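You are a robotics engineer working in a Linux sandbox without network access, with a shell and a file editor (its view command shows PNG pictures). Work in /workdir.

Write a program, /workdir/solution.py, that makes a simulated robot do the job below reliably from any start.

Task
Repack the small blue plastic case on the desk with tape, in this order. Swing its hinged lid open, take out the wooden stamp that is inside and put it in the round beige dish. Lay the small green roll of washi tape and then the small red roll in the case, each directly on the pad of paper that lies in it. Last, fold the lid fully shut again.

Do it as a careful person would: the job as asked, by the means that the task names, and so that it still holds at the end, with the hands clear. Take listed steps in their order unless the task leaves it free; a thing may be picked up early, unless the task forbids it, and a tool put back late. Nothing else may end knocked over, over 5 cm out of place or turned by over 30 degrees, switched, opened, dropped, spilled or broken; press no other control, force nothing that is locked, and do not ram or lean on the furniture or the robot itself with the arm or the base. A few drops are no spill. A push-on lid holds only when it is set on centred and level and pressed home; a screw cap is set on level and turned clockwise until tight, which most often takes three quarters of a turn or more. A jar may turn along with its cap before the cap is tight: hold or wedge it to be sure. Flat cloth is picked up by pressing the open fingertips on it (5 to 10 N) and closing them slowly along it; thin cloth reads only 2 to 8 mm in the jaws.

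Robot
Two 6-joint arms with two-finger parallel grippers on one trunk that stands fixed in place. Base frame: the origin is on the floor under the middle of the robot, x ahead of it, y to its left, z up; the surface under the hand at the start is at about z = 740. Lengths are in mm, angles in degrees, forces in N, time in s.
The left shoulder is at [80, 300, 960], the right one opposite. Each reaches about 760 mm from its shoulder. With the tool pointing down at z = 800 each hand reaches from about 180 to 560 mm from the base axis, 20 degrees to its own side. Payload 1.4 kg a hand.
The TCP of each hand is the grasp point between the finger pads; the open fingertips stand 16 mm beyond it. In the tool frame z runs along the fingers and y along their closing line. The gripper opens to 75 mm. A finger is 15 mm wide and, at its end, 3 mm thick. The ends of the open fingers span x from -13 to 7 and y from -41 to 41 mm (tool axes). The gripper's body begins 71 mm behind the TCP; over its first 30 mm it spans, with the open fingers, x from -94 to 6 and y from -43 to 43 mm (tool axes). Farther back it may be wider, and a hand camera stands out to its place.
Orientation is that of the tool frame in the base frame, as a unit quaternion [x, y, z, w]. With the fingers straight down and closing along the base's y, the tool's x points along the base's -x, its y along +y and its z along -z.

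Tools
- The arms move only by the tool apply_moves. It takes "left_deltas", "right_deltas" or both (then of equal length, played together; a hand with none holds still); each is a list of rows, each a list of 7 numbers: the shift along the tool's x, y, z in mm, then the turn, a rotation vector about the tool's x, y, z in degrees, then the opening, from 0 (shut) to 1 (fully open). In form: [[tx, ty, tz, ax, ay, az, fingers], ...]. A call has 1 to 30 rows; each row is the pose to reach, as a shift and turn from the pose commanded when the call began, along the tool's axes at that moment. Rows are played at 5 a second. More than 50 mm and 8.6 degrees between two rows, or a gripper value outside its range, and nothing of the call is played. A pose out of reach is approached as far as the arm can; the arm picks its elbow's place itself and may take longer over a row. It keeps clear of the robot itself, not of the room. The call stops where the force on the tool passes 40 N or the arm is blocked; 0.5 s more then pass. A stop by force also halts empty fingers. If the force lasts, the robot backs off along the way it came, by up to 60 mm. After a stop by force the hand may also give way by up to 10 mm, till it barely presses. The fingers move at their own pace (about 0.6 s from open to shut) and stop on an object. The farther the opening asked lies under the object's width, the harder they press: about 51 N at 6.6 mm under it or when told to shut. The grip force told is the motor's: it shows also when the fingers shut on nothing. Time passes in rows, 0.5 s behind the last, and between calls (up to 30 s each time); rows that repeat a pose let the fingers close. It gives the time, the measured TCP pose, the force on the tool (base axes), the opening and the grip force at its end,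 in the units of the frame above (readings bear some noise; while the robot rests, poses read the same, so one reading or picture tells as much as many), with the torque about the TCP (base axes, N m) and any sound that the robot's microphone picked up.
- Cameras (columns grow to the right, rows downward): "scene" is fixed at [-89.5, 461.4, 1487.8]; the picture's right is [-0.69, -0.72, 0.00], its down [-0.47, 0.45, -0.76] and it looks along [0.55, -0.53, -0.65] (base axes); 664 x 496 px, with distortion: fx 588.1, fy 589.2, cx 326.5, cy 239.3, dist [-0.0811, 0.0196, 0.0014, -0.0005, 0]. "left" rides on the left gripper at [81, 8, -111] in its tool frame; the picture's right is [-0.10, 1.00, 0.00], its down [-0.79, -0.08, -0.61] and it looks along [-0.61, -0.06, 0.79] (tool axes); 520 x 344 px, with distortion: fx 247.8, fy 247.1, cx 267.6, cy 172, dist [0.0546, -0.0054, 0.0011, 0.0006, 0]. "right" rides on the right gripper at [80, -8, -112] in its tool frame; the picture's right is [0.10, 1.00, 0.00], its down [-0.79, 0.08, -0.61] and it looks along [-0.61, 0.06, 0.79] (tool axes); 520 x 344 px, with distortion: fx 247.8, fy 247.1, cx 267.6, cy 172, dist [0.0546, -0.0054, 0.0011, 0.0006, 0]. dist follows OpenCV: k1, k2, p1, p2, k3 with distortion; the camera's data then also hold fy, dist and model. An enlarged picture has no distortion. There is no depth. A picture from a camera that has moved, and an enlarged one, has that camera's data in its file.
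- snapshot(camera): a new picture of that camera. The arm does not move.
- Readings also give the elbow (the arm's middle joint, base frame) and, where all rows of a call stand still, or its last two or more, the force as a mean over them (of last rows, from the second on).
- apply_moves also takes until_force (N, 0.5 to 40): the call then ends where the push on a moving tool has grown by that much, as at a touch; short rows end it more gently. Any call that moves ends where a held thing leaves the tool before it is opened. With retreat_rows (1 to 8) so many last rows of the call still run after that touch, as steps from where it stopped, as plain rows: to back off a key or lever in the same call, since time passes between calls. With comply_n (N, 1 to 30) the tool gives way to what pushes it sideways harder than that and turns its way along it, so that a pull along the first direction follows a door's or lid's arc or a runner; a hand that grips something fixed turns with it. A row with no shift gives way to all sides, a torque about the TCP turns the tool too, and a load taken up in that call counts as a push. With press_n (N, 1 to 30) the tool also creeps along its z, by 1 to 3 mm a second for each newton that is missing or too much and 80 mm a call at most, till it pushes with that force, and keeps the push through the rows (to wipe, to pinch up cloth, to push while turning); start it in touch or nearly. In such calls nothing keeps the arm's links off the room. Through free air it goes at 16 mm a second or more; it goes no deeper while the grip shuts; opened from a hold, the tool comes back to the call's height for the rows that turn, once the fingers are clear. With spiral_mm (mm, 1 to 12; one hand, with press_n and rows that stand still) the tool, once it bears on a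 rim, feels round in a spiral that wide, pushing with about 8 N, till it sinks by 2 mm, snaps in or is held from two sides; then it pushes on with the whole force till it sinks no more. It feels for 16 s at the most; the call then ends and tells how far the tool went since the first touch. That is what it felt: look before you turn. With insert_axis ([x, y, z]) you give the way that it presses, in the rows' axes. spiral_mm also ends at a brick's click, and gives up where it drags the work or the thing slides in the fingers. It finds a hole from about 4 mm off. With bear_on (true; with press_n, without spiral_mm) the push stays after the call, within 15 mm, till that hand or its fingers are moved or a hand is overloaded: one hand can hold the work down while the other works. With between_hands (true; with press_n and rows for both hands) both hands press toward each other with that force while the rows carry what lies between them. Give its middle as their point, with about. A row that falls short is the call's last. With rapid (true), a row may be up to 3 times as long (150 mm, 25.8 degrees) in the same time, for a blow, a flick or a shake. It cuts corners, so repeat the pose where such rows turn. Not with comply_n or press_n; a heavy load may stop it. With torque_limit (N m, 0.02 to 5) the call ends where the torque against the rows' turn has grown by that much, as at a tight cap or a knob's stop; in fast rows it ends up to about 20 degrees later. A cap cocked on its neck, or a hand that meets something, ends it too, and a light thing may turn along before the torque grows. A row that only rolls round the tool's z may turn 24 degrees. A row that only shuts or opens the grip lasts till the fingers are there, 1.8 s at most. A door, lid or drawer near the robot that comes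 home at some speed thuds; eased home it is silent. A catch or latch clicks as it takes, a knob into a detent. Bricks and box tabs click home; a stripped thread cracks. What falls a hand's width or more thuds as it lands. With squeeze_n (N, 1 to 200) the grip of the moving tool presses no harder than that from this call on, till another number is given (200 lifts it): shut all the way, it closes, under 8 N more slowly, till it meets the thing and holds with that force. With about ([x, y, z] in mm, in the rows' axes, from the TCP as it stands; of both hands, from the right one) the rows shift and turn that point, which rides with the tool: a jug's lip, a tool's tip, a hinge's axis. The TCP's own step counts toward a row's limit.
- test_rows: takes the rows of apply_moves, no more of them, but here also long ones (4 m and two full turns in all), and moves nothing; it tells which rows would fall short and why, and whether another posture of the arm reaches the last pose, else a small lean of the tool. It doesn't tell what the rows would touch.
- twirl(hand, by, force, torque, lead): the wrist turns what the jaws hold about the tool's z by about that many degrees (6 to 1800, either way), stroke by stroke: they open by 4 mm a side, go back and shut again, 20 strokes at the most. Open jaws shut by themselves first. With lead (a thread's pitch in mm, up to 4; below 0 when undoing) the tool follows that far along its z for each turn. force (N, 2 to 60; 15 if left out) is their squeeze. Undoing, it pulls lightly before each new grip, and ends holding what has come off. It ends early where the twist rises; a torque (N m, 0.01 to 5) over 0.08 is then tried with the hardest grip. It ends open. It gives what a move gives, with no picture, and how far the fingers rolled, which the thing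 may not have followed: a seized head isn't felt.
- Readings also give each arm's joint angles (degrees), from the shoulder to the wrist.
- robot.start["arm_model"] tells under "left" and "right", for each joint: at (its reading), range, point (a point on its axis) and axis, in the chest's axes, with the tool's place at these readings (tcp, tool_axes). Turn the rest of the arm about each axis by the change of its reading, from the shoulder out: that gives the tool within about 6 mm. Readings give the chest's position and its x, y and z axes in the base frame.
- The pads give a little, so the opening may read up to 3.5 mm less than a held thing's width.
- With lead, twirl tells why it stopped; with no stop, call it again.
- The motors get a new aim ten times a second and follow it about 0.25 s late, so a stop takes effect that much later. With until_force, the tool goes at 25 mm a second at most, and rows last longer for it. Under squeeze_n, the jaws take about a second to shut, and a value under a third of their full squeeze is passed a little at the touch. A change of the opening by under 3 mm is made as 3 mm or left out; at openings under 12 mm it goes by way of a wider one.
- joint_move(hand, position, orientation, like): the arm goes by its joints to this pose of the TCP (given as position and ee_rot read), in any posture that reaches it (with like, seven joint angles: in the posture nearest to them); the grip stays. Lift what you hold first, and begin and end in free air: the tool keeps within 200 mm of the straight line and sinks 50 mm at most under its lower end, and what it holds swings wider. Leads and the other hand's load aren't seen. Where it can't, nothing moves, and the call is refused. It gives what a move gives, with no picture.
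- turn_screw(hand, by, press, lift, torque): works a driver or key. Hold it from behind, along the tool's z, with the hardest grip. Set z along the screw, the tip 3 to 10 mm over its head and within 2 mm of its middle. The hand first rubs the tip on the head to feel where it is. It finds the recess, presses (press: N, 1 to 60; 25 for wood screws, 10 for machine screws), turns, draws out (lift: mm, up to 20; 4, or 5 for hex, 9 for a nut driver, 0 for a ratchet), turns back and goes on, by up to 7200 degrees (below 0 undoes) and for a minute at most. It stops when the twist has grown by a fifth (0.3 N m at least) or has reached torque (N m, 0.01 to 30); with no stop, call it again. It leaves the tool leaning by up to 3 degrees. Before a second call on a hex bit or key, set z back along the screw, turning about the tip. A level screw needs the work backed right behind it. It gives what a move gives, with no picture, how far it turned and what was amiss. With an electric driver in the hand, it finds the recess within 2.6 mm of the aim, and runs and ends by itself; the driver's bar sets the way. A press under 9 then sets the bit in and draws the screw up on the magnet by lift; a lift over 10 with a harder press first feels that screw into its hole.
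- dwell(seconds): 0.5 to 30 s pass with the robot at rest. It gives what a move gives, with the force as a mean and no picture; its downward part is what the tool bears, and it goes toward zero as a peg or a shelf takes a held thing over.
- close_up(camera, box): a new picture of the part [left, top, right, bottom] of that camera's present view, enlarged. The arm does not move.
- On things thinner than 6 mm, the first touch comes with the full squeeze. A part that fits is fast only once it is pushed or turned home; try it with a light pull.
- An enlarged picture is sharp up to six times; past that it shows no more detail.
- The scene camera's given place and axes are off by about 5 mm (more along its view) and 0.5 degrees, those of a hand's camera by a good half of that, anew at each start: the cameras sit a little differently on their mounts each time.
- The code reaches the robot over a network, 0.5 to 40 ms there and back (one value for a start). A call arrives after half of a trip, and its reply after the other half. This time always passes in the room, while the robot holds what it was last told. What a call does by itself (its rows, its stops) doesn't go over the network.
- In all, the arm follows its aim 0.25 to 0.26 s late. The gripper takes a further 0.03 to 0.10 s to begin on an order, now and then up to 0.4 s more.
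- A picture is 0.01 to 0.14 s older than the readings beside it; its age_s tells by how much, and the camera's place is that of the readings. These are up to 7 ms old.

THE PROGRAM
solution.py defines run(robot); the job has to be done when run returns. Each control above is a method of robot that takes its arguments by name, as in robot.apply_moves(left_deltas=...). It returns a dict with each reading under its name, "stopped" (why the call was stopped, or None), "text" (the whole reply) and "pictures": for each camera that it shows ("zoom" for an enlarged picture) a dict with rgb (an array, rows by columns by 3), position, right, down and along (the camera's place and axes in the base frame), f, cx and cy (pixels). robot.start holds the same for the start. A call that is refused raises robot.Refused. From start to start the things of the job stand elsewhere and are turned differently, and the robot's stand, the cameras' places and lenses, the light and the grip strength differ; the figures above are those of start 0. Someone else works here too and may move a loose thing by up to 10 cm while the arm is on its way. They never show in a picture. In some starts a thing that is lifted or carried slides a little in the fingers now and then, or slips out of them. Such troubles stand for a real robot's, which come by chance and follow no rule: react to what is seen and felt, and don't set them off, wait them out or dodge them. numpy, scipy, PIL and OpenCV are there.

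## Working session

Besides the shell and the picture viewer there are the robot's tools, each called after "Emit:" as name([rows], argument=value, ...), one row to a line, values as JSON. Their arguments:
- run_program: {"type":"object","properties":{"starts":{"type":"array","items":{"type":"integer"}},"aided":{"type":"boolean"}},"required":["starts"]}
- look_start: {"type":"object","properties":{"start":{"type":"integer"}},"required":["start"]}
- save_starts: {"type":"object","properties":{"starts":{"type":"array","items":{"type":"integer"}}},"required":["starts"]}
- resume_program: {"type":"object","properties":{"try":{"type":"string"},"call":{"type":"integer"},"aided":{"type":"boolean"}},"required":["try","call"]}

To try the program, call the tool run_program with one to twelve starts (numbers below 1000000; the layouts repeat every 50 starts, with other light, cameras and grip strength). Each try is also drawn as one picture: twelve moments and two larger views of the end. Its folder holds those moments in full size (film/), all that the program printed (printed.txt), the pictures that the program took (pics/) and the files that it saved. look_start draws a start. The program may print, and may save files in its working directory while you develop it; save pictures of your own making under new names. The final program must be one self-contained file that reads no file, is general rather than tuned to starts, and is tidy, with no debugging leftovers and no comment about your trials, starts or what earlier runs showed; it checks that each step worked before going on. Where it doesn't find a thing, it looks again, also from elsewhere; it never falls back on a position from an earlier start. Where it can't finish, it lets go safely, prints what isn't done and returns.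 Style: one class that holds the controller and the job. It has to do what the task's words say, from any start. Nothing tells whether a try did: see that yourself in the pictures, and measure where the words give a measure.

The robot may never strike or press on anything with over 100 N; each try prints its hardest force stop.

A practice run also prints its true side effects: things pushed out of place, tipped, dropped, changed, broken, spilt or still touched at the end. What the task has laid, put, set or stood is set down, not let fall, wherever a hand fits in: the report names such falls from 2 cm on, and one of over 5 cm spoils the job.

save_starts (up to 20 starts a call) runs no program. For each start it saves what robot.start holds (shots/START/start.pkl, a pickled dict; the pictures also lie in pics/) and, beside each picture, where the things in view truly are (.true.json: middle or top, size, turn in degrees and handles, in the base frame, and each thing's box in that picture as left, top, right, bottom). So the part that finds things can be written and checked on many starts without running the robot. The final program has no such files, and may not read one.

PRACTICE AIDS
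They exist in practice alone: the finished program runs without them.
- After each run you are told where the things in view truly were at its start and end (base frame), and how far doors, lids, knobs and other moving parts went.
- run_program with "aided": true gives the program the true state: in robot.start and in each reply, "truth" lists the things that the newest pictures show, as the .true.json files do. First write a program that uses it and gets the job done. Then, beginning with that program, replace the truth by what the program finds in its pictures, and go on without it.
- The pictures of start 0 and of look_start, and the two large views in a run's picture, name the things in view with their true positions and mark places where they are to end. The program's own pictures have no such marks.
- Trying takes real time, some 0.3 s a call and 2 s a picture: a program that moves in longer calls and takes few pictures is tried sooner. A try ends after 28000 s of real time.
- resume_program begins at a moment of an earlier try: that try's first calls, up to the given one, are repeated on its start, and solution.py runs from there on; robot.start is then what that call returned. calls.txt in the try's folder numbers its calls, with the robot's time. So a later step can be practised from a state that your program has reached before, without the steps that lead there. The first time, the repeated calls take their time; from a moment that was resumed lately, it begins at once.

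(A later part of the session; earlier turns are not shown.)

```bash
cd /workdir && ls && ls runs | tail -20 && wc -l src/*.py && cat src/core.py
```

```text
__pycache__
keep
pics
runs
shots
solution.py
src
start0
tools
view
050_start102
050_start104
050_start105
050_start106
050_start107
050_start108
050_start121
050_start127
051_start100
051_start101
052_start30
052_start31
052_start32
052_start33
052_start34
052_start35
052_start36
052_start37
052_start38
052_start39
   789 src/core.py
   446 src/core_old.py
    85 src/dev.py
    38 src/faults.py
   521 src/job.py
    46 src/s1.py
    93 src/s2.py
     4 src/tail.py
  2022 total
"""Repack the blue case: open its lid, put the stamp in the dish, lay in the green and the red roll, shut the lid.

The lid's catch holds more than the case weighs, and the lid covers all of the case's top. So both hands stand the case
on its back, where one finger holds it down while the other pushes the lid's tab off the catch, and lay it down again.

The joints are soft and their readings are off. One estimate holds the poses of the things along with the errors of
the arms and cameras, and each outline that is fitted to a picture improves all of them. Forces are exerted by
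commanding the joints beyond a contact.

Lengths are in mm, angles in degrees and forces in N. The case's frame has its origin under the middle of its floor,
x toward the hinge and z up. Its pose is x, y, z, yaw, tilt onto its back and lid angle; a thing's is x, y, z, yaw.
"""
from collections import namedtuple
from contextlib import suppress
from itertools import product

import cv2
import numpy as np
from scipy.ndimage import binary_fill_holes, gaussian_filter, map_coordinates
from scipy.spatial.transform import Rotation


def turn(x=0.0, y=0.0, z=0.0):
    """Rotation matrix of a rotation vector."""
    return cv2.Rodrigues(np.radians([x, y, z], dtype=float))[0]


def turn_between(start, end):
    """Rotation vector that takes one set of axes to another."""
    return Rotation.from_matrix(end @ start.T).as_rotvec(degrees=True)


def facing(yaw, pitch):
    """Tool axes with the fingers down, swung by pitch toward the heading yaw."""
    return turn(z=yaw) @ turn(y=-pitch) @ np.diag([-1.0, 1.0, -1.0])


def apart(one, other):
    """Distance of two places, seen from above."""
    return np.linalg.norm(np.subtract(one[:2], other[:2]))


def block(xs, ys, zs):
    """All points with these coordinates."""
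    return np.array(list(product(xs, ys, zs)), float)


def prism(a, b, radius, zs, steps=5):
    """Corners of an upright prism over a rounded rectangle of half sides a and b."""
    ring = [(sx * (a - radius + radius * np.cos(t)), sy * (b - radius + radius * np.sin(t)))
            for sx in (1, -1) for sy in (1, -1) for t in np.linspace(0, np.pi / 2, steps)]
    return np.array([[x, y, z] for x, y in ring for z in zs])


# The robot.
HANDS = ("left", "right")
SIDE = {"left": 1, "right": -1}
JOINTS = [0, 1, 3, 4, 5, 6]                                 # the readings that belong to joints which move
STIFFNESS = np.array([80.0, 80.0, 80.0, 10.0, 10.0, 10.0])  # N m per radian
DEAD_BAND = np.array([0.2, 0.7, 0.48, 0.33, 0.35, 0.3])     # by which friction keeps a joint behind its command
LINK_FLEX = 0.12                                            # unread bend of a link, as a share of its joint's
TCP, TIP = np.zeros(3), np.array([0.0, 0.0, 16.0])
OPEN = 75
STAND, NEAR, FAR = 175.0, 360.0, 480.0                      # x of the robot's front and of the ends of easy reach

# The desk: its height, the hands' height when they travel, and boxes round the case's place that hold other things.
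DESK = 740.0
CLEAR = DESK + 100
CLUTTER = {"shelf": ((152, -999, 95), (999, 999, 999)), "shelf's leg": ((155, -394, -99), (180, -370, 999)),
           "pen cups": ((150, -5, -99), (999, 999, 999)), "basket": ((-12, 303, -99), (999, 999, 155)),
           "grey box": ((-42, -999, -99), (999, -524, 999)), "side table": ((-999, -999, -99), (999, -620, 999))}
# Places to search from, ahead of the case's place and to a hand's side of it, with the fingers' pitch.
VANTAGES = ((-10, 250, 20), (-55, 250, -6), (40, 170, 20), (30, 400, 20), (-55, 400, -6), (-55, 130, 0))

# The case, in its own frame.
BODY = prism(69.8, 79.7, 11.5, (0, 56))
FACES = [sign * (BODY - BODY.mean(0))[:, axis] > np.ptp(BODY[:, axis]) / 2 - 12
         for axis in range(3) for sign in (1, -1)]
LID = block((-69.5, 69.5), (-79.5, 79.5), (56, 59))
TAB = block((-78, -69.5), (-20, 20), (56, 59.5))
LABEL = block((-70.1,), (-45.8, 45.8), (15.4, 36.5))
MOUTH = block((-68, 68), (-78, 78), (56,))
HEEL, HINGE = np.array([70.0, 0.0, 0.0]), np.array([72.0, 0.0, 57.0])
PAD = 16.0
BERTHS = {"green": (-14, 25, PAD), "red": (25, -20, PAD)}
AJAR, UPRIGHT, WIDE = 2.6, 90.0, 106.0                      # the lid: resting on its catch, left standing, swung to

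# The other things: their outlines, and their colours as hue, its tolerance, and least and most saturation.
ROLLS = ("green", "red")
NAMES = {"stamp": "stamp", "dish": "dish", "green": "green roll", "red": "red roll"}
ROLL, CORE = prism(24, 24, 24, (0, 15), 9), prism(17, 17, 17, (15,), 9)
WOOD = np.vstack([block((-22.5, 22.5), (-15.5, 15.5), (7.5, 27.5)) + sign * chamfer
                  for chamfer in 2.5 * np.eye(3) for sign in (1, -1)])
SHAPES = {"green": ROLL, "red": ROLL, "stamp": WOOD,
          "dish": np.vstack([prism(38, 38, 38, (0,), 9), prism(48, 48, 48, (36,), 9)])}
GIRTH = {"stamp": 35, "green": 46, "red": 46}
HUES = {"case": (208, 22, 0.28, 1.0), "green": (122, 35, 0.22, 1.0), "red": (358, 14, 0.45, 1.0),
        "dish": (26, 13, 0.16, 0.65), "stamp": (35, 13, 0.2, 0.8)}
REACHES = (26, 14, 10, 6, 4, 3, 2)                          # pixels within which an outline seeks edges, step by step

# The handling.
SQUEEZE, GRIP = 8.0, 18.0                                   # on the case between both hands, on a thing in the jaws
PRESS, PRESS_REACH = 30.0, 92.0                             # on the standing case, and how far beyond it to command
PRIES = ((29, 2), (22, 4), (22, 5.5), (26, 5), (20, 6))     # where the pressing finger stands, and its forward push
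PITCHES = (42, 46, 50)                                      # of the fingers on a thing: as a rule, and if cramped
TRIES = 8

# The parts of the estimate, and how uncertain each is at first: joint and camera errors, then the things' poses.
ARM_ERRORS = [2.0] * 6 + [0.5] * 3 + [0.4] * 3
SPREADS = {"left": ARM_ERRORS, "right": ARM_ERRORS, "scene": [5] * 3 + [0.5] * 3,
           "case": [0] * 6, "dish": [0] * 4, "green": [0] * 4, "red": [0] * 4, "stamp": [0] * 4}

# A pose for a point of the tool, with the jaws' opening (None keeps it) and the force to exert there.
Aim = namedtuple("Aim", "at axes width point force", defaults=(None, TIP, np.zeros(3)))
# A thing in the jaws: their opening on it, its foot and corners in the tool frame, the aim at which it was taken, and
# by how much it may touch down too high.
Held = namedtuple("Held", "hand girth foot corners source slack")


class Repacker:
    """Drives the arms, keeps track of the things and does the job. A setback is raised as a RuntimeError."""

    def __init__(self, robot):
        self.robot = robot
        start = robot.start
        self.chest = np.array(start["chest position"], float), np.array(start["chest axes"], float).T

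        # For each arm: joints as read, commanded and aimed at, the way they last turned, their trim, and the load.
        self.joints, self.sent, self.goal, self.way, self.trim, self.load = {}, {}, {}, {}, {}, {}
        self.width = {hand: min(OPEN, start[hand + "_width"]) for hand in HANDS}
        self.adrift = set()
        self.now = None
        self.take_reading(start)

        # The estimate with its covariance, and what the cameras need.
        spreads = np.concatenate(list(SPREADS.values()))
        ends = np.cumsum([len(spread) for spread in SPREADS.values()])
        self.slots = dict(zip(SPREADS, np.split(np.arange(len(spreads)), ends[:-1])))
        self.state, self.cover = np.zeros(len(spreads)), np.diag(np.square(spreads) + 1e-4)
        self.known = set()
        self.mount, self.told_mount, self.seen_at = {}, {}, {}
        self.picture = None

        # The job: where the case was found and where it is to end, how it may lie, and what has been handled.
        self.anchor = self.home = self.held = None
        self.tilts = (0,)
        self.pries = list(PRIES * 2)
        self.handled = set()

        for hand in HANDS:
            self.resync(hand)
            self.find_mount(hand)

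    # --------------------------------------------------------------------------------------------------------- the arms

    def chain(self, hand, angles):
        """TCP position, axes and Jacobian (m and rad) at these joint angles."""
        model = self.robot.start["arm_model"][hand]
        shift, spin = self.chest
        points, axes = [], []
        for joint, angle in zip(JOINTS, angles):
            axis, point = np.array(model["axis"][joint]), np.array(model["point"][joint])
            axis = axis / np.linalg.norm(axis)
            points.append(spin @ point + shift)
            axes.append(spin @ axis)
            step = turn(*axis * (angle - model["at"][joint]))
            shift, spin = spin @ (point - step @ point) + shift, spin @ step
        tcp, axes = spin @ np.array(model["tcp"]) + shift, np.array(axes)
        u, _, v = np.linalg.svd(np.array(model["tool_axes"]).T)
        return tcp, spin @ u @ v, np.vstack([np.cross(axes, tcp - np.array(points)).T / 1000, axes.T])

    def solve(self, hand, tcp, axes, angles):
        """Joint angles for a pose, starting from nearby ones."""
        for _ in range(25):
            at, spin, jacobian = self.chain(hand, angles)
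            miss = np.r_[(tcp - at) / 1000, np.radians(turn_between(spin, axes))]
            if np.abs(miss).max() < 2e-5:
                break
            step = np.degrees(np.linalg.solve(jacobian.T @ jacobian + 1e-5 * np.eye(6), jacobian.T @ miss))
            angles = angles + step / max(1.0, np.abs(step).max() / 20)
        return angles

    def posture(self, hand, aim):
        """Joint angles at an aim, and by how much they keep within their ranges: below zero if it is out of reach."""
        model, tcp = self.robot.start["arm_model"][hand], aim.at - aim.axes @ aim.point
        angles = self.solve(hand, tcp, aim.axes, np.array(model["at"])[JOINTS])
        at, axes, _ = self.chain(hand, angles)
        if np.linalg.norm(at - tcp) + np.linalg.norm(turn_between(axes, aim.axes)) > 1:
            return angles, -99.0
        low, high = np.array(model["range"])[JOINTS].T
        return angles, min((angles - low - [0, 0, 20, 0, 0, 0]).min(), (high - angles).min())

    def take_reading(self, reply):
        self.now = reply
        for hand in HANDS:
            axes = Rotation.from_quat(reply[hand + "_ee_rot"]).as_matrix()
            rough = np.array(reply[hand + "_joint angles"])[JOINTS]
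            self.joints[hand] = self.solve(hand, np.array(reply[hand + "_position"]), axes, rough)

    def resync(self, hand):
        """After a stop the robot aims at where the arm stands."""
        self.sent[hand], self.goal[hand] = self.joints[hand].copy(), None
        self.way[hand], self.trim[hand], self.load[hand] = np.zeros((3, 6))

    def catch_up(self, *hands):
        """A stop in touch leaves the robot aiming beyond the hand; back in free air, the readings tell by how much."""
        for hand in hands:
            if hand in self.adrift and not self.load[hand].any():
                self.adrift.remove(hand)
                self.sent[hand] = self.joints[hand] + DEAD_BAND * self.way[hand]

    def true_joints(self, hand, state):
        return self.joints[hand] + state[self.slots[hand][:6]] - LINK_FLEX * (self.sent[hand] - self.joints[hand])

    def where(self, hand, point=TIP):
        """Where a point of the tool truly is, and the tool's axes."""
        tcp, axes, _ = self.chain(hand, self.true_joints(hand, self.state))
        return tcp + axes @ point, axes

    def command(self, hand, angles):
        """Joint command that holds the arm at these true angles under its load (N and N m at the TCP)."""
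        bend = np.degrees(self.chain(hand, angles)[2].T @ self.load[hand] / STIFFNESS)
        lead = self.trim[hand] + DEAD_BAND * self.way[hand]
        return angles - self.state[self.slots[hand][:6]] + (1 + LINK_FLEX) * bend + lead

    def play(self, rows, **options):
        """Send rows of joint commands and openings, split so that they keep the robot's limits. False on a stop."""
        hands = list(rows[0])
        poses, before = [], {hand: self.sent[hand] for hand in hands}
        for row in rows:
            count = 1
            for hand in hands:
                a, b = self.chain(hand, before[hand]), self.chain(hand, row[hand][0])
                count = max(count, int(np.ceil(np.linalg.norm(b[0] - a[0]) / 45)),
                            int(np.ceil(np.linalg.norm(turn_between(a[1], b[1])) / 7.5)))
            for part in np.arange(1, count + 1) / count:
                poses.append({hand: (before[hand] + (angles - before[hand]) * part, width)
                              for hand, (angles, width) in row.items()})
            before = {hand: row[hand][0] for hand in hands}
        for first in range(0, len(poses), 30):
            batch = poses[first:first + 30]
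            deltas = {hand + "_deltas": [self.delta(hand, *pose[hand]) for pose in batch] for hand in hands}
            try:
                self.take_reading(self.robot.apply_moves(**deltas, **options))
            except self.robot.Refused as refusal:
                self.goal.update(dict.fromkeys(hands))
                raise RuntimeError(refusal) from refusal
            self.sent.update({hand: batch[-1][hand][0] for hand in hands})
            if self.now["stopped"] or "out of reach" in self.now["text"]:
                for hand in HANDS if self.now["stopped"] else hands:
                    self.resync(hand)
                self.adrift.update(hands)
                return False
        return True

    def delta(self, hand, angles, width):
        """The robot's row for a joint command and an opening."""
        (origin, axes, _), (tcp, spin, _) = self.chain(hand, self.sent[hand]), self.chain(hand, angles)
        return np.r_[axes.T @ (tcp - origin), axes.T @ turn_between(axes, spin), width / OPEN].tolist()

    def move(self, step=35.0, rest=1, **paths):
        """Lead the named hands together through their aims, then rest for some rows. False if it was cut short."""
        paths = {hand: path if isinstance(path, list) else [path] for hand, path in paths.items()}
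        angles = {hand: self.true_joints(hand, self.state) if self.goal[hand] is None else self.goal[hand]
                  for hand in paths}
        rows = []
        for aims in zip(*paths.values()):
            legs, count = {}, 1
            for hand, aim in zip(paths, aims):
                tcp, axes, _ = self.chain(hand, angles[hand])
                begin, twist = tcp + axes @ aim.point, turn_between(axes, aim.axes)
< truncated lines 312-575 >
...te):
        """How well a thing's outline at this state covers its colour in a view: about 1 at best."""
        rim, solid, hollow, glossy = range(1, 5)
        camera, masks = view
        parts, pose = self.solids(name, state)[:2], state[self.slots[name]]
        if (np.vstack(parts).mean(0) - camera[1]) @ camera[2][:, 2] < 30:
            return 0.0
        hulls = [cv2.convexHull(self.project(camera, part).clip(-2000, 2000).astype(np.float32))[:, 0]
                 for part in parts]
        area, corners = max(cv2.contourArea(hull) for hull in hulls) + 1, np.vstack(hulls)
        band = int(2 + 0.12 * np.sqrt(area))
        low = np.maximum(corners.min(0) - band, 0).astype(int)
        high = np.minimum(corners.max(0) + band + 1, masks[name].shape[::-1]).astype(int)
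        if (high <= low).any():
            return 0.0

        zones, window = np.zeros((high - low)[::-1], np.uint8), np.s_[low[1]:high[1], low[0]:high[0]]
        hulls = [np.round((hull - low) * 8).astype(np.int32) for hull in hulls]
        cv2.polylines(zones, hulls, True, rim, 2 * band, shift=3)
        for hull in hulls:
            cv2.fillConvexPoly(zones, hull, solid, shift=3)
        patches = [(CORE + pose[:3], hollow)] if name in ROLLS else []
        if name == "case":
            patches = [(parts[1][face], glossy) for face in self.glare(camera, parts[1])]
            patches += [(self.on_case(MOUTH, pose), hollow)] if pose[5] > 45 else []
        for patch, zone in patches:
            patch = np.round((self.project(camera, patch).clip(-2000, 2000) - low) * 8).astype(np.int32)
            cv2.fillConvexPoly(zones, cv2.convexHull(patch), zone, shift=3)

        own, bare, blue = (np.bincount(zones[masks[key][window]], minlength=5) for key in (name, "bare", "case"))
        every = np.bincount(zones.ravel(), minlength=5)
        seen = own[solid] + own[glossy] + bare[solid]
        hidden = max(area - seen - every[hollow], 0)
        cover = (own[solid] + own[glossy] - own[rim] - 0.5 * bare[solid]) / (seen + 0.5 * hidden + 1)
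        return cover * min(1.0, 2.5 * (bare[rim] + blue[rim]) / (every[rim] + 1)) if cover > 0 else cover

    def spots(self, name, view, level):
        """Where the larger patches of a thing's colour lie within the arms' reach, were they at this height."""
        (lens, origin, axes), masks = view
        joined = cv2.morphologyEx(masks[name].astype(np.uint8), cv2.MORPH_CLOSE, np.ones((5, 5), np.uint8))
        _, _, stats, middles = cv2.connectedComponentsWithStats(joined)
        size, found = np.ptp(BODY if name == "case" else SHAPES[name], axis=0).prod() ** (2 / 3), []
        for area, (u, v) in zip(stats[1:, cv2.CC_STAT_AREA], middles[1:]):
            ray = axes @ [(u - lens["cx"]) / lens["f"], (v - lens["cy"]) / lens["f"], 1]
            depth = (level - origin[2]) / min(ray[2], -1e-3)
            spot = origin + ray * depth
            if 240 < spot[0] < 700 and abs(spot[1]) < 560 and 0.1 < area * (depth / lens["f"]) ** 2 / size < 6:
                found.append((area, spot))
        return [spot for _, spot in sorted(found, key=lambda pair: -pair[0])[:4]]

    def polish(self, name, views, pose):
        """Shift and turn a pose by ever smaller steps till it agrees best with the views."""
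        steps = np.diag({"case": [24, 24, 0, 12, 0, 0], "stamp": [10, 10, 0, 24]}.get(name, [12, 12, 0, 0]))
        state = self.state.copy()

        def worth(trial):
            state[self.slots[name]] = trial
            each = [self.agreement(name, view, state) for view in views]
            return sum(max(part, 0.2 * part) for part in each), max(each)

        best = worth(pose)
        for scale in (1, 0.5, 0.25, 0.12):
            shifts = [sign * scale * step for step in steps if step.any() for sign in (1, -1)]
            for _ in range(6):
                gain, shift = max(((worth(pose + shift), shift) for shift in shifts), key=lambda pair: pair[0])
                if gain <= best:
                    break
                best, pose = gain, pose + shift
        return *best, pose

    def search(self, name, views):
        """The pose in which a thing agrees best with the views, and its agreement with the best of them."""
        guesses = [self.belief(name)] if name in self.known else []
        for rest in self.rests(name):
            state = self.state.copy()
            state[self.slots[name]] = rest
            middle = np.vstack(self.solids(name, state)[:2]).mean(0)
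            guesses += [rest + np.pad((spot - middle)[:2], (0, len(rest) - 2))
                        for view in views for spot in self.spots(name, view, middle[2])]
        found, most = (None, 0.0), -np.inf
        for index, guess in enumerate(guesses):
            total, best, pose = self.polish(name, views, guess)
            total -= 0.05 * (index > 0)
            if total > most and (name == "case" or abs(self.ground(name, pose) - pose[2]) < 8):
                found, most = (pose, best), total
        return found

    def spy(self, name):
        """Find a thing roughly with all the cameras as they stand."""
        pose, score = self.search(name, [self.view(camera, self.snap(camera)) for camera in ("scene", *HANDS)])
        if score > 0.35:
            self.adopt(name, pose)
        return score > 0.35

    # ----------------------------------------------------------------------------------------- measuring by the outline

    @staticmethod
    def find_edges(image, pixels, normals, reach, contrast):
        """Along each normal, the place where the image falls most steeply, and whether it falls enough."""
        steps = np.arange(-reach - 2, reach + 2.1, 0.5)
        line = pixels[:, None] + normals[:, None] * steps[None, :, None]
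        values = map_coordinates(image, [line[..., 1], line[..., 0]], order=1, mode="nearest")
        fall, steps = values[:, :-4] - values[:, 4:], steps[2:-2]
        best = np.argmax(fall * np.exp(-0.5 * (steps / reach) ** 2), 1).clip(1, len(steps) - 2)
        a, b, c = (fall[np.arange(len(best)), best + i] for i in (-1, 0, 1))
        found = pixels + normals * (steps[best] + 0.25 * np.clip((a - c) / (a - 2 * b + c - 1e-9), -2, 2))[:, None]
        inside = (found > 3).all(1) & (found < np.array(image.shape[::-1]) - 4).all(1)
        return found, (b > contrast) & inside

    def silhouette(self, camera, solid, covers):
        """Points on the outline of a convex solid, as mixes of its corners, with their pixels and normals.

        Left out are those that lie deeper than its margin within one of the covering solids.
        """
        lens, origin, axes = camera

        def flat(points):
            local = (points - origin) @ axes
            return (lens["f"] * local[:, :2] / np.maximum(local[:, 2:], 5)).astype(np.float32)

        if ((solid - origin) @ axes[:, 2]).min() < 10:
            return np.zeros((0, len(solid))), np.zeros((0, 2)), np.zeros((0, 2))
        corners, unit = flat(solid), np.eye(len(solid))
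        ring = cv2.convexHull(corners, returnPoints=False).ravel()
        mix, along, owed = [], [], 0.0
        for i, j in zip(ring, np.roll(ring, -1)):
            length = min(600.0, np.linalg.norm(corners[i] - corners[j]))
            count, owed = divmod(owed + length / 4, 1)
            for part in (np.arange(count) + 0.5) / max(count, 1):
                if length < 20 or min(part, 1 - part) * length > 3:
                    mix.append(unit[i] * (1 - part) + unit[j] * part)
                    along.append(solid[j] - solid[i])
        mix, along = np.reshape(mix, (-1, len(solid))), np.reshape(along, (-1, 3))
        pixels, spots = self.project(camera, mix @ solid), flat(mix @ solid)
        tangent = self.project(camera, mix @ solid + 0.01 * along) - pixels
        normals = tangent[:, ::-1] * [1, -1] / (np.linalg.norm(tangent, axis=1)[:, None] + 1e-12)
        free = (pixels > 0).all(1) & (pixels < lens["rgb"].shape[1::-1]).all(1)
        for cover, margin in covers:
            hull = cv2.convexHull(flat(cover))
            for i in np.flatnonzero(free):
                free[i] = cv2.pointPolygonTest(hull, spots[i].tolist(), True) < margin
        return mix[free], pixels[free], normals[free]

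    def match(self, name, picture, maps, thing, state, reach):
        """Pair outline points of a thing with edges within reach in the picture."""
        camera, solids = self.camera(name, picture, state), self.solids(thing, state)
        image, whole = maps["bulk" if thing == "case" and reach > 10 else thing], slice(None)
        outlines = [(0, whole, [], 1)]
        if thing == "case":
            lid, body, tab, label = solids
            outlines = [(0, whole, [(body, 1), (tab, -1)], 1), (1, whole, [(lid, -1.5), (tab, -1)], 1)]
            outlines += [(1, face, [], -1) for face in self.glare(camera, body)]
            front = np.cross(label[1] - label[0], label[2] - label[0])
            if reach <= 6 and front @ (camera[1] - label[0]) > 30 * np.linalg.norm(front):
                outlines.append((3, whole, [], -1))
        own, case = (np.linalg.norm(state[self.slots[key]][:3] - camera[1]) for key in (thing, "case"))
        pairs = []
        for part, corners, covers, sign in outlines:
            mix, pixels, normals = self.silhouette(camera, solids[part][corners], covers)
            if len(mix):
                found, good = self.find_edges(sign * image, pixels, normals, reach, 0.06)
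                hand, light, blue = (map_coordinates(maps[key], (found + 3 * normals).T[::-1], order=1, mode="nearest")
                                     for key in ("hand", "light", "case"))
                good &= hand < 0.3 if thing == "stamp" else light > (0.3 if thing in ROLLS else 0.45)
                if thing not in ("case", "stamp") and case < own + 50:
                    good &= blue < 0.15
                pairs.append((part, mix[good] @ np.eye(len(solids[part]))[corners], found[good], normals[good]))
        return pairs

    def track(self, name, picture, maps, thing, guess, widest):
        """Fit a thing's outline to a picture's edges, at first to those this wide off, and with it the arm's errors.

        Gives the fit's merit, the number of outline points that lie on an edge, the new state and its covariance.
        """
        state = self.state.copy()
        state[self.slots[thing]] = guess
        used = np.r_[self.slots[name], self.slots[thing]]
        prior = self.cover[np.ix_(used, used)]
        information = np.linalg.inv(prior)

        def residual(values):
            trial = state.copy()
            trial[used] = values
            camera, solids = self.camera(name, picture, trial), self.solids(thing, trial)
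            return np.concatenate([((self.project(camera, mix @ solids[part]) - found) * normals).sum(1)
                                   for part, mix, found, normals in pairs])

        for reach in REACHES[REACHES.index(widest):]:
            pairs = self.match(name, picture, maps, thing, state, reach)
            if sum(len(pair[1]) for pair in pairs) < 8:
                return -np.inf, 0, self.state, self.cover
            state[used], gained = self.regress(residual, state[used], self.state[used], information,
                                               reach / 4, 1.5 + reach / 4, 5)
        hits, change = np.exp(-0.5 * residual(state[used]) ** 2).sum(), state[used] - self.state[used]
        gain = self.cover[:, used] @ information
        cover = self.cover - gain @ (prior - np.linalg.inv(information + gained)) @ gain.T
        return hits - 0.5 * change @ information @ change, hits, self.state + gain @ change, (cover + cover.T) / 2

    def fits(self, camera, name, pose):
        """Fits of a thing to the last picture: from where it is believed to be, and afresh from about this pose."""
        maps, before = self.colours(self.picture)[0], (self.state.copy(), self.cover.copy(), set(self.known))
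        widths, fits = (26, 14, 6) if name == "case" else (14, 6), []
        if name in self.known:
            self.doubt(name, [1.0, 1.0, 0, 0.5])
            fits += [self.track(camera, self.picture, maps, name, *start)
                     for start in product((self.belief(name), pose), widths)]
        self.adopt(name, pose)
        starts = [(pose, widest) for widest in widths]
        if name == "case":
            starts += [(pose + sign * 12 * unit, 26) for unit in np.eye(6)[:2] for sign in (1, -1)]
        for start in starts:
            merit, *rest = self.track(camera, self.picture, maps, name, *start)
            fits.append((merit - 6 - 0.05 * abs(merit), *rest))
        self.state, self.cover, self.known = before
        return fits

    def see(self, camera, name):
        """Measure a thing in a new picture, wherever it shows in it. False if it doesn't show well."""
        def agreement():
            return self.agreement(name, self.view(camera, self.picture), self.state)

        self.picture = self.snap(camera)
        pose, score = self.search(name, [self.view(camera, self.picture)])
        if pose is None or score < 0.3 and name != "case":
            return False
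        before, fits = (self.state.copy(), self.cover.copy()), self.fits(camera, name, pose)
        if name == "case" and not self.lid_is_up():
            # A lid that is down is either caught or ajar: fit the other of the two as well.
            pose[5] = self.state[self.slots[name][5]] = AJAR if pose[5] < AJAR / 2 else 0
            fits += [(merit - 3, *rest) for merit, *rest in self.fits(camera, name, pose)]
        _, hits, self.state, self.cover = max(fits, key=lambda fit: fit[0])
        if hits >= (60 if name == "case" else 12) * (1 if agreement() > 0.4 else 2):
            self.known.add(name)
            return True
        self.state, self.cover = before
        return name != "case" and name in self.known and agreement() > 0.6

    def see_in_case(self, camera, name):
        """Find a roll on the pad in the last picture, by its coloured top round a pale core."""
        camera, colour = self.camera(camera, self.picture, self.state), self.colours(self.picture)[0][name]
        spots = self.on_case(block(np.arange(-46, 47, 2), np.arange(-56, 57, 2), (PAD,)))
        ring = np.array([turn(z=angle)[:, 0] for angle in range(0, 360, 15)])
        far = ring[ring @ (spots.mean(0) - camera[1]) > 0]

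        def sample(points):
            pixels = self.project(camera, (spots[:, None] + points).reshape(-1, 3))
            return map_coordinates(colour, pixels.T[::-1], order=1).reshape(len(spots), -1)

        top = sample(20.5 * ring + [0, 0, 15])
        core = sample(np.vstack([15.7 * ring + [0, 0, 15], 15 * far + [0, 0, 12]]))
        contrast = np.percentile(top, 20, axis=1) - np.percentile(np.abs(core), 80, axis=1)
        self.known.discard(name)
        if contrast.max() > 0.05:
            self.assume(name, [*spots[np.argmax(contrast)], 0], [2, 2, 0, 0])
        return name in self.known
```

```bash
cd /workdir && sed -n 1,330p src/job.py
```

```text
    # --------------------------------------------------------------------------------------------------- getting around

    @staticmethod
    def hand_outline(width, roll):
        """Points over the hull of a hand and of its wrist, which doesn't roll with it, in the tool frame."""
        body = block((-94, 6), (-43, 43), (-71, -101))
        wrist = block((-97, 35), (-32, 32), (-134, -200)) @ turn(z=-roll).T + [-43.5, 0, 0]
        camera = np.array([[x, y, z] for x, z in ((98, -98), (64, -124), (114, -119), (80, -145)) for y in (-30, 30)])
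        finger = np.array([[-5, 3, 16], [6, 3, 16], [0, 32, -58], [-86, 32, -58]]) + [0, width / 2, 0]
        return np.vstack([(part + (part[:, None] - part) * share).reshape(-1, 3)
                          for part in (body, wrist, camera, finger, finger * [1, -1, 1])
                          for share in (0.125, 0.25, 0.375, 0.5)])

    def room(self, aim, roll):
        """How far a hand at this aim and roll keeps from the case, the robot's stand and the clutter round the work."""
        def gap(spots, low, high):
            beyond = np.maximum(np.subtract(low, spots), spots - high)
            return (np.linalg.norm(np.maximum(beyond, 0), axis=1) + np.minimum(beyond.max(1), 0)).min()

        points = (self.hand_outline(aim.width, roll) - aim.point) @ aim.axes.T + aim.at
        case = self.belief("case")
        body = (points - case[:3]) @ turn(z=case[3])
        lid = (body - HINGE) @ turn(y=case[5]) + HINGE
        gaps = [gap(lid, (-78, -80, 56), (70, 80, 60)), points[:, 0].min() - STAND]
        gaps += [gap(points - self.anchor[:3], low, high) for low, high in CLUTTER.values()]
        for (axis, half), sign in product(enumerate((70, 80)), (1, -1)):
            low, high = np.array([-70.0, -80, 0]), np.array([70.0, 80, 56])
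            low[axis], high[axis] = sign * (half - 1) - 1, sign * (half - 1) + 1
            gaps.append(gap(body, low, high))
        return min(gaps)

    def approach(self, hand, spot, pitches, width, headings, shorts):
        """The aim in easy reach that leaves most room, on one of these headings and so far short of a spot.

        The later pitches count only while the earlier ones leave little room.
        """
        shoulder = self.chest[0] + self.chest[1] @ self.robot.start["arm_model"][hand]["point"][0]
        bearing = np.degrees(np.arctan2(spot[1] - shoulder[1], spot[0] - shoulder[0]))
        options = []
        for pitch in pitches:
            for heading, short in product(headings, shorts):
                aim = Aim(spot - turn(z=heading) @ [short, 0, 0], facing(heading, pitch), width, TCP)
                angles, leeway = self.posture(hand, aim)
                room = self.room(aim, angles[5])
                if room > -3 and leeway > 1:
                    detour = 0.03 * abs(heading - bearing) + 0.05 * short
                    options.append((min(room, 22) + 2 * min(leeway, 8) - detour, room, aim))
            if any(room > 9 for _, room, _ in options):
                break
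        if not options:
            raise RuntimeError("there is no room to reach in")
        return max(options, key=lambda option: option[0])[2]

    @staticmethod
    def above(aim, back, up):
        """An aim drawn back along the fingers and raised."""
        return aim._replace(at=aim.at - back * aim.axes[:, 2] + [0, 0, up])

    def holds(self, hand):
        return self.held is not None and self.held.hand == hand and abs(self.now[hand + "_width"] - self.held.girth) < 5

    def travel(self, hand, aim):
        """Go to an aim at a safe height and by a lane in front of the lid, with open jaws unless they hold a thing."""
        at, axes = self.where(hand, TCP)
        end, width = aim.at - aim.axes @ aim.point, 0 if self.holds(hand) else OPEN
        level, lane = max(CLEAR, end[2]), max(self.belief("case")[0] - 40, NEAR)
        path = [Aim([*at[:2], max(at[2], CLEAR)], axes, None, TCP)]
        if abs(at[1] - end[1]) > 60 or np.linalg.norm(turn_between(axes, aim.axes)) > 30:
            path += [Aim([np.clip(at[0], NEAR, lane), at[1], max(at[2], level)], axes, width, TCP),
                     Aim([np.clip(end[0], NEAR, lane), end[1], level], aim.axes, width, TCP)]
        path += [Aim([*end[:2], level], aim.axes, width, TCP), Aim(end, aim.axes, width, TCP)]
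        self.go(**{hand: path}, step=25, rest=2)

    def park(self, hand):
        """Take a hand out of the way, to its own side of the case."""
        x, y, z = self.anchor[:3] + [-70, 265 * SIDE[hand], 170]
        self.travel(hand, Aim(np.array([max(x, NEAR), y, z]), facing(0, 12)))

    # ------------------------------------------------------------------------------------------- the case and its catch

    @staticmethod
    def clamp(*stages):
        """Paths on which the inner pads of both hands' lower fingers act as one wide gripper.

        A stage: the middle between the pads, heading, pitch, gap to the case, squeeze and lift (N a hand).
        """
        paths = {hand: [] for hand in HANDS}
        for middle, yaw, pitch, gap, squeeze, lift in stages:
            for hand, side in SIDE.items():
                spin = turn(z=yaw)
                axes = spin @ turn(y=-pitch) @ turn(x=-45 * side) @ facing(0, 5)
                paths[hand].append(Aim(middle + spin @ [0, side * (80 + gap), 0], axes, OPEN,
                                       TIP + [0, side * OPEN / 2, 0], spin @ [0, -side * squeeze, lift]))
        return paths

    def measure_case(self):
        """Look at the case with both hands from where they are, or with every camera. Whether both hands saw it."""
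        for _ in range(2):
            places = [self.belief("case") for hand in HANDS if self.see(hand, "case")]
            if len(places) < 2 or apart(*places) < 12:
                break
            for hand in HANDS:
                self.doubt(hand, [1.5] * 6)
        if not places and not self.spy("case"):
            raise RuntimeError("the case is not to be seen")
        return len(places) == 2

    def take_case(self, grip, pitch):
        """Bring both hands beside the case, measure it and clamp it at this point of its own frame."""
        for _ in range(4):
            middle, yaw = self.on_case(grip), self.belief("case")[3]
            aloof = turn(z=yaw) @ ([0, 0, 20] if self.case_stands() else [-30, 0, 55])
            self.go(**self.clamp((middle + aloof, yaw, 0, 45, 0, 0)), rest=2)
            if self.measure_case() and np.linalg.norm(self.on_case(grip) - middle) < 20:
                break
        middle, yaw = self.on_case(grip), self.belief("case")[3]
        self.go(**self.clamp((middle + [0, 0, 15], yaw, pitch, 14, 0, 0), (middle, yaw, pitch, 9, 0, 0)), step=15)
        self.settle(*HANDS)
        self.go(**self.clamp((middle, yaw, pitch, 0, 0, 0)), step=4, rest=0)
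        self.go(**self.clamp((middle, yaw, pitch, 0, SQUEEZE, 0)), step=10)
        return middle, yaw

    def carry_case(self, stages):
        """Move the clamped case through stages of middle, heading, pitch and lift; it swivels between the pads."""
        self.move(**self.clamp(*[(at, yaw, pitch, 0, SQUEEZE, lift) for at, yaw, pitch, lift in stages]), step=7)

    def leave_case(self, middle, yaw, pitch, away):
        stages = [(middle + [0, 0, 3], yaw, pitch, 0, 0, 0), (middle + [0, 0, 12], yaw, pitch, 15, 0, 0),
                  (middle + away, yaw, 0, 45, 0, 0)]
        for _ in range(3):
            if self.move(**self.clamp(*stages), step=12, rest=2):
                break

    def stand_case(self):
        """Lift the case by its front end, so that it swivels about its rear edge, and stand it on its back."""
        middle, yaw = self.take_case([-44, 0, 24], 8)
        if self.home is None:
            self.home = self.belief("case")
        spot, spin = np.array([max(self.anchor[0] - 70, NEAR - 10), middle[1], DESK + 115]), turn(z=yaw)
        self.carry_case([(middle + spin @ [-6, 0, 46], yaw, 5, 0.7), (middle + spin @ [-16, 0, 81], yaw, 0, 0.7),
                         (spot + [-15, 0, 20], 0, -8, 1.3), (spot + [-15, 0, 3], 0, -10, 0), (spot, 0, -10, -1)])
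        self.leave_case(spot, 0, -10, [0, 0, 20])
        self.adopt("case", [spot[0] - 94, spot[1], DESK, 0, 90, 0])
        self.measure_case()

    def pry(self, foot, push):
        """Press one fingertip on the standing case's top and spread the other against the lid's tab."""
        hand = self.choose_hand()
        side, width = SIDE[hand], 47 - foot

        def aim(height, spread=0, force=(0, 0, 0), place=foot):
            spin = turn(z=self.belief("case")[3])
            axes = spin @ turn(y=-np.degrees(3.6 / (width + 3))) @ facing(-90 * side, 0)
            return Aim(self.on_case([-70 - height, 0, place]), axes, width + spread,
                       TIP - [0, side * ((width + spread) / 2 + 3), 0], spin @ force)

        beside = Aim(self.on_case([-125, 110 * side, 30]), facing(-90 * side, 30))
        self.go(**{hand: [beside, aim(45, 40, place=5)]}, rest=2)
        self.see(hand, "case")
        self.go(**{hand: aim(16)}, step=15, rest=2)
        self.see(hand, "case")
        self.go(**{hand: aim(11)}, step=15)
        self.settle(hand, within=1.3)
        self.go(**{hand: aim(0)}, step=4, rest=0)

        jacobian = self.chain(hand, self.joints[hand])[2][:3]
        give = 1000 * jacobian @ (jacobian / STIFFNESS).T
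        hardest = min(PRESS + 3, PRESS_REACH / np.linalg.norm(give @ [push / 25, 0, -1]))
        if self.move(**{hand: [aim(0, 0, [0, 0, -12]), aim(0, 0, [push / 2, 0, -20])]}, step=12, rest=2):
            force = [push, 0, -min(hardest, 20 * PRESS / max(self.now[hand + "_force"][2], 10))]
            for spread in (0, 3, 6, 9, 12):
                if not self.move(**{hand: aim(0, spread, force)}):
                    break

        spread = self.width[hand] - width
        self.move(**{hand: [aim(0, spread), aim(15, spread), aim(45, 40, place=5)]}, step=15, rest=2)
        self.doubt("case", [3, 3, 0, 2])
        self.see(hand, "case")
        self.go(**{hand: beside._replace(at=self.on_case([-125, 140 * side, 30]))})

    def lay_case(self):
        """Carry the standing case back to its place, land its rear edge and lower it about that edge."""
        middle, yaw = self.take_case([-44, 0, 36], -10)
        place = self.home.copy()
        place[0] = np.clip(FAR, place[0] - 30, place[0] - 5)
        stages = [(middle + [0, 0, 18], yaw, -10, 1.3)]
        for x, z, pitch, lift in ((28, 130, 25, 1.3), (12, 120, 25, 0.5), (-12, 116, 22, 0), (-38, 108, 16, 0),
                                  (-60, 95, 8, 0), (-72, 78, 0, 0.3), (-64, 55, 0, 0.6), (-41, 38, 0, 0)):
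            stages.append((self.on_case([x, 0, z], place), place[3], pitch, lift))
        self.carry_case(stages)
        self.leave_case(stages[-1][0], place[3], 0, turn(z=place[3]) @ [-30, 0, 45])
        self.adopt("case", [*place[:4], 0, self.belief("case")[5]])
        self.measure_case()

    def release_catch(self):
        """Go on from how the case is seen to lie, till it is flat on the desk with its lid off the catch."""
        self.tilts = (0, 90)
        for _ in range(12):
            to_pry = self.lid_is_caught() and self.pries
            if self.case_stands() and to_pry:
                self.pry(*self.pries.pop(0))
            elif self.case_stands():
                self.lay_case()
            elif to_pry:
                self.stand_case()
            else:
                break
        if self.case_stands() or self.lid_is_caught():
            raise RuntimeError("the lid's catch does not let go")
        self.tilts = (0,)

    # ---------------------------------------------------------------------------------------------------------- the lid

    def choose_hand(self):
        """Give the hand on whose side the case lies, and take the other one out of its way."""
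        hand, other = HANDS if self.belief("case")[1] >= 0 else HANDS[::-1]
        self.park(other)
        return hand

    def cage(self, hand, angle, width=30):
        """The aim with the lid's tab loosely between the open jaws, at this angle of the lid."""
        pose = np.r_[self.belief("case")[:5], angle]
        slope, lean, depth = (np.interp(angle, (20, 75, WIDE), values)
                              for values in ((48, 55, 66), (5, 35, 40), (-76, -72, -69)))
        axes = turn(z=pose[3]) @ turn(y=slope - 90) @ facing(-90 * SIDE[hand], lean)
        return Aim(self.on_case([depth, 0, 57.5], pose, True), axes, width, TCP)

    def swing(self, hand, start, end):
        angles = np.linspace(start, end, int(abs(end - start) / 8) + 2)[1:]
        self.go(**{hand: [self.cage(hand, angle) for angle in angles]}, step=11)

    def over_lid(self, hand, width):
        """The aim from which a hand comes to the upright lid's edge."""
        return Aim(self.on_case([-30, 15 * SIDE[hand], 225]), facing(-40 * SIDE[hand], 20), width)

    def look_in(self, hand):
        """Look down on the case from in front of where its lid rises. Whether the lid is off the case's mouth."""
        side = SIDE[hand]
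        for _ in range(3):
            case = self.belief("case")
            self.travel(hand, Aim(self.on_case([-55, 25 * side, 135]), facing(case[3] - 25 * side, 14)))
            if self.see(hand, "case") and apart(self.belief("case"), case) < 25:
                return self.colours(self.picture)[1]["case"][self.patch(hand, self.on_case(MOUTH))].mean() < 0.8
            self.spy("case")
        raise RuntimeError("the case is not to be seen")

    def raise_lid(self, hand):
        """Lift the tab on one finger, swing the lid wide and leave it upright, where it stays."""
        axes, finger = self.cage(hand, 0).axes, TIP - [0, 25 * SIDE[hand], 0]
        self.go(**{hand: [Aim(self.on_case([-100, 40 * SIDE[hand], 115]), axes, 60),
                          Aim(self.on_case([-84, 0, 68]), axes, 60)]}, rest=2)
        self.see(hand, "case")
        if self.lid_is_caught():
            raise RuntimeError("the lid's catch has taken again")
        axes = self.cage(hand, 0).axes
        self.go(**{hand: Aim(self.on_case([-83, 0, 43]), axes, 50, finger)}, step=15)
        self.settle(hand)
        self.go(**{hand: [Aim(self.on_case([-70, 0, z]), axes, 50, finger) for z in (43, 70)]}, step=4, rest=0)
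        self.go(**{hand: self.cage(hand, 22)}, step=8, rest=0)
        self.swing(hand, 22, WIDE)
        self.swing(hand, WIDE, UPRIGHT - 1)
        loose = self.cage(hand, UPRIGHT + 1, 56)
        self.go(**{hand: [loose, self.above(loose, 45, 0)]}, step=8)
        self.go(**{hand: self.over_lid(hand, OPEN)})
        self.adopt_lid(UPRIGHT)

    def open_lid(self):
        self.release_catch()
        hand = self.choose_hand()
        if not self.lid_is_up():
            self.raise_lid(hand)
        if not self.look_in(hand):
            self.adopt_lid(AJAR)
            raise RuntimeError("the lid did not stay up")
        self.park(hand)

    def lower_lid(self, hand):
        """Lead the lid down by its tab till it rests on the catch."""
        angle = self.belief("case")[5]
        loose = self.cage(hand, angle, 56)
        self.go(**{hand: [self.over_lid(hand, 56), self.above(loose, 45, 0)]})
        self.go(**{hand: loose}, step=8)
        self.go(**{hand: self.cage(hand, angle)})
        self.swing(hand, angle, 14)
        low = self.cage(hand, 6, 38)
        self.go(**{hand: [low, self.above(low, 35, 0)]}, step=6)
        self.adopt_lid(AJAR)

    def press_lid(self, hand):
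        """Press on the lid's front, harder by steps, till the catch clicks."""
        def aim(height, force=0.0):
            return Aim(self.on_case([-56, 0, height]), facing(self.belief("case")[3] - 25 * SIDE[hand], 10), 20,
                       force=np.array([0, 0, -force]))

        self.go(**{hand: aim(95)}, rest=2)
        self.see(hand, "case")
        self.go(**{hand: aim(62)}, step=6, rest=0)
        for force in (6, 11, 16, 21, 25):
            if not self.move(**{hand: aim(60, force)}, step=12, rest=2) or "click" in self.now["text"]:
                break
        self.move(**{hand: [aim(62), aim(90)]}, step=15)

    def shut_lid(self):
        hand = self.choose_hand()
        self.doubt("case", [2, 2, 0, 1, 0, 3 * self.lid_is_up()])
        if self.look_in(hand):
            self.lower_lid(hand)
            if self.look_in(hand):
                self.adopt_lid(UPRIGHT)
                raise RuntimeError("the lid did not come down")
        elif self.lid_is_up():
            self.adopt_lid(AJAR)
        self.press_lid(hand)
        self.go(**self.clamp((self.on_case([-74, 0, 85]), self.belief("case")[3], 0, 45, 0, 0)), rest=2)
        if not self.measure_case() or not self.lid_is_caught():
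            raise RuntimeError("the lid's catch has not taken")

    # ---------------------------------------------------------------------------------------------- the stamp and rolls

    def watch(self, hand, spot, height=95, pitch=20):
        """Turn a hand's camera on a spot of the desk."""
        headings, shorts = np.arange(-60, 61, 15), (15, 40, 80, 130, 200, 280)
        self.travel(hand, self.approach(hand, np.r_[spot[:2], DESK + height], [pitch], OPEN, headings, shorts))

    def sight(self, hand, name):
        """Measure a thing from close by; where it isn't as believed, search the desk for it from several places."""
        vantages = list(VANTAGES)
        if name == "stamp" and name not in self.known | self.handled:
            self.adopt(name, [*self.on_case([30, 0, PAD]), 0])
```

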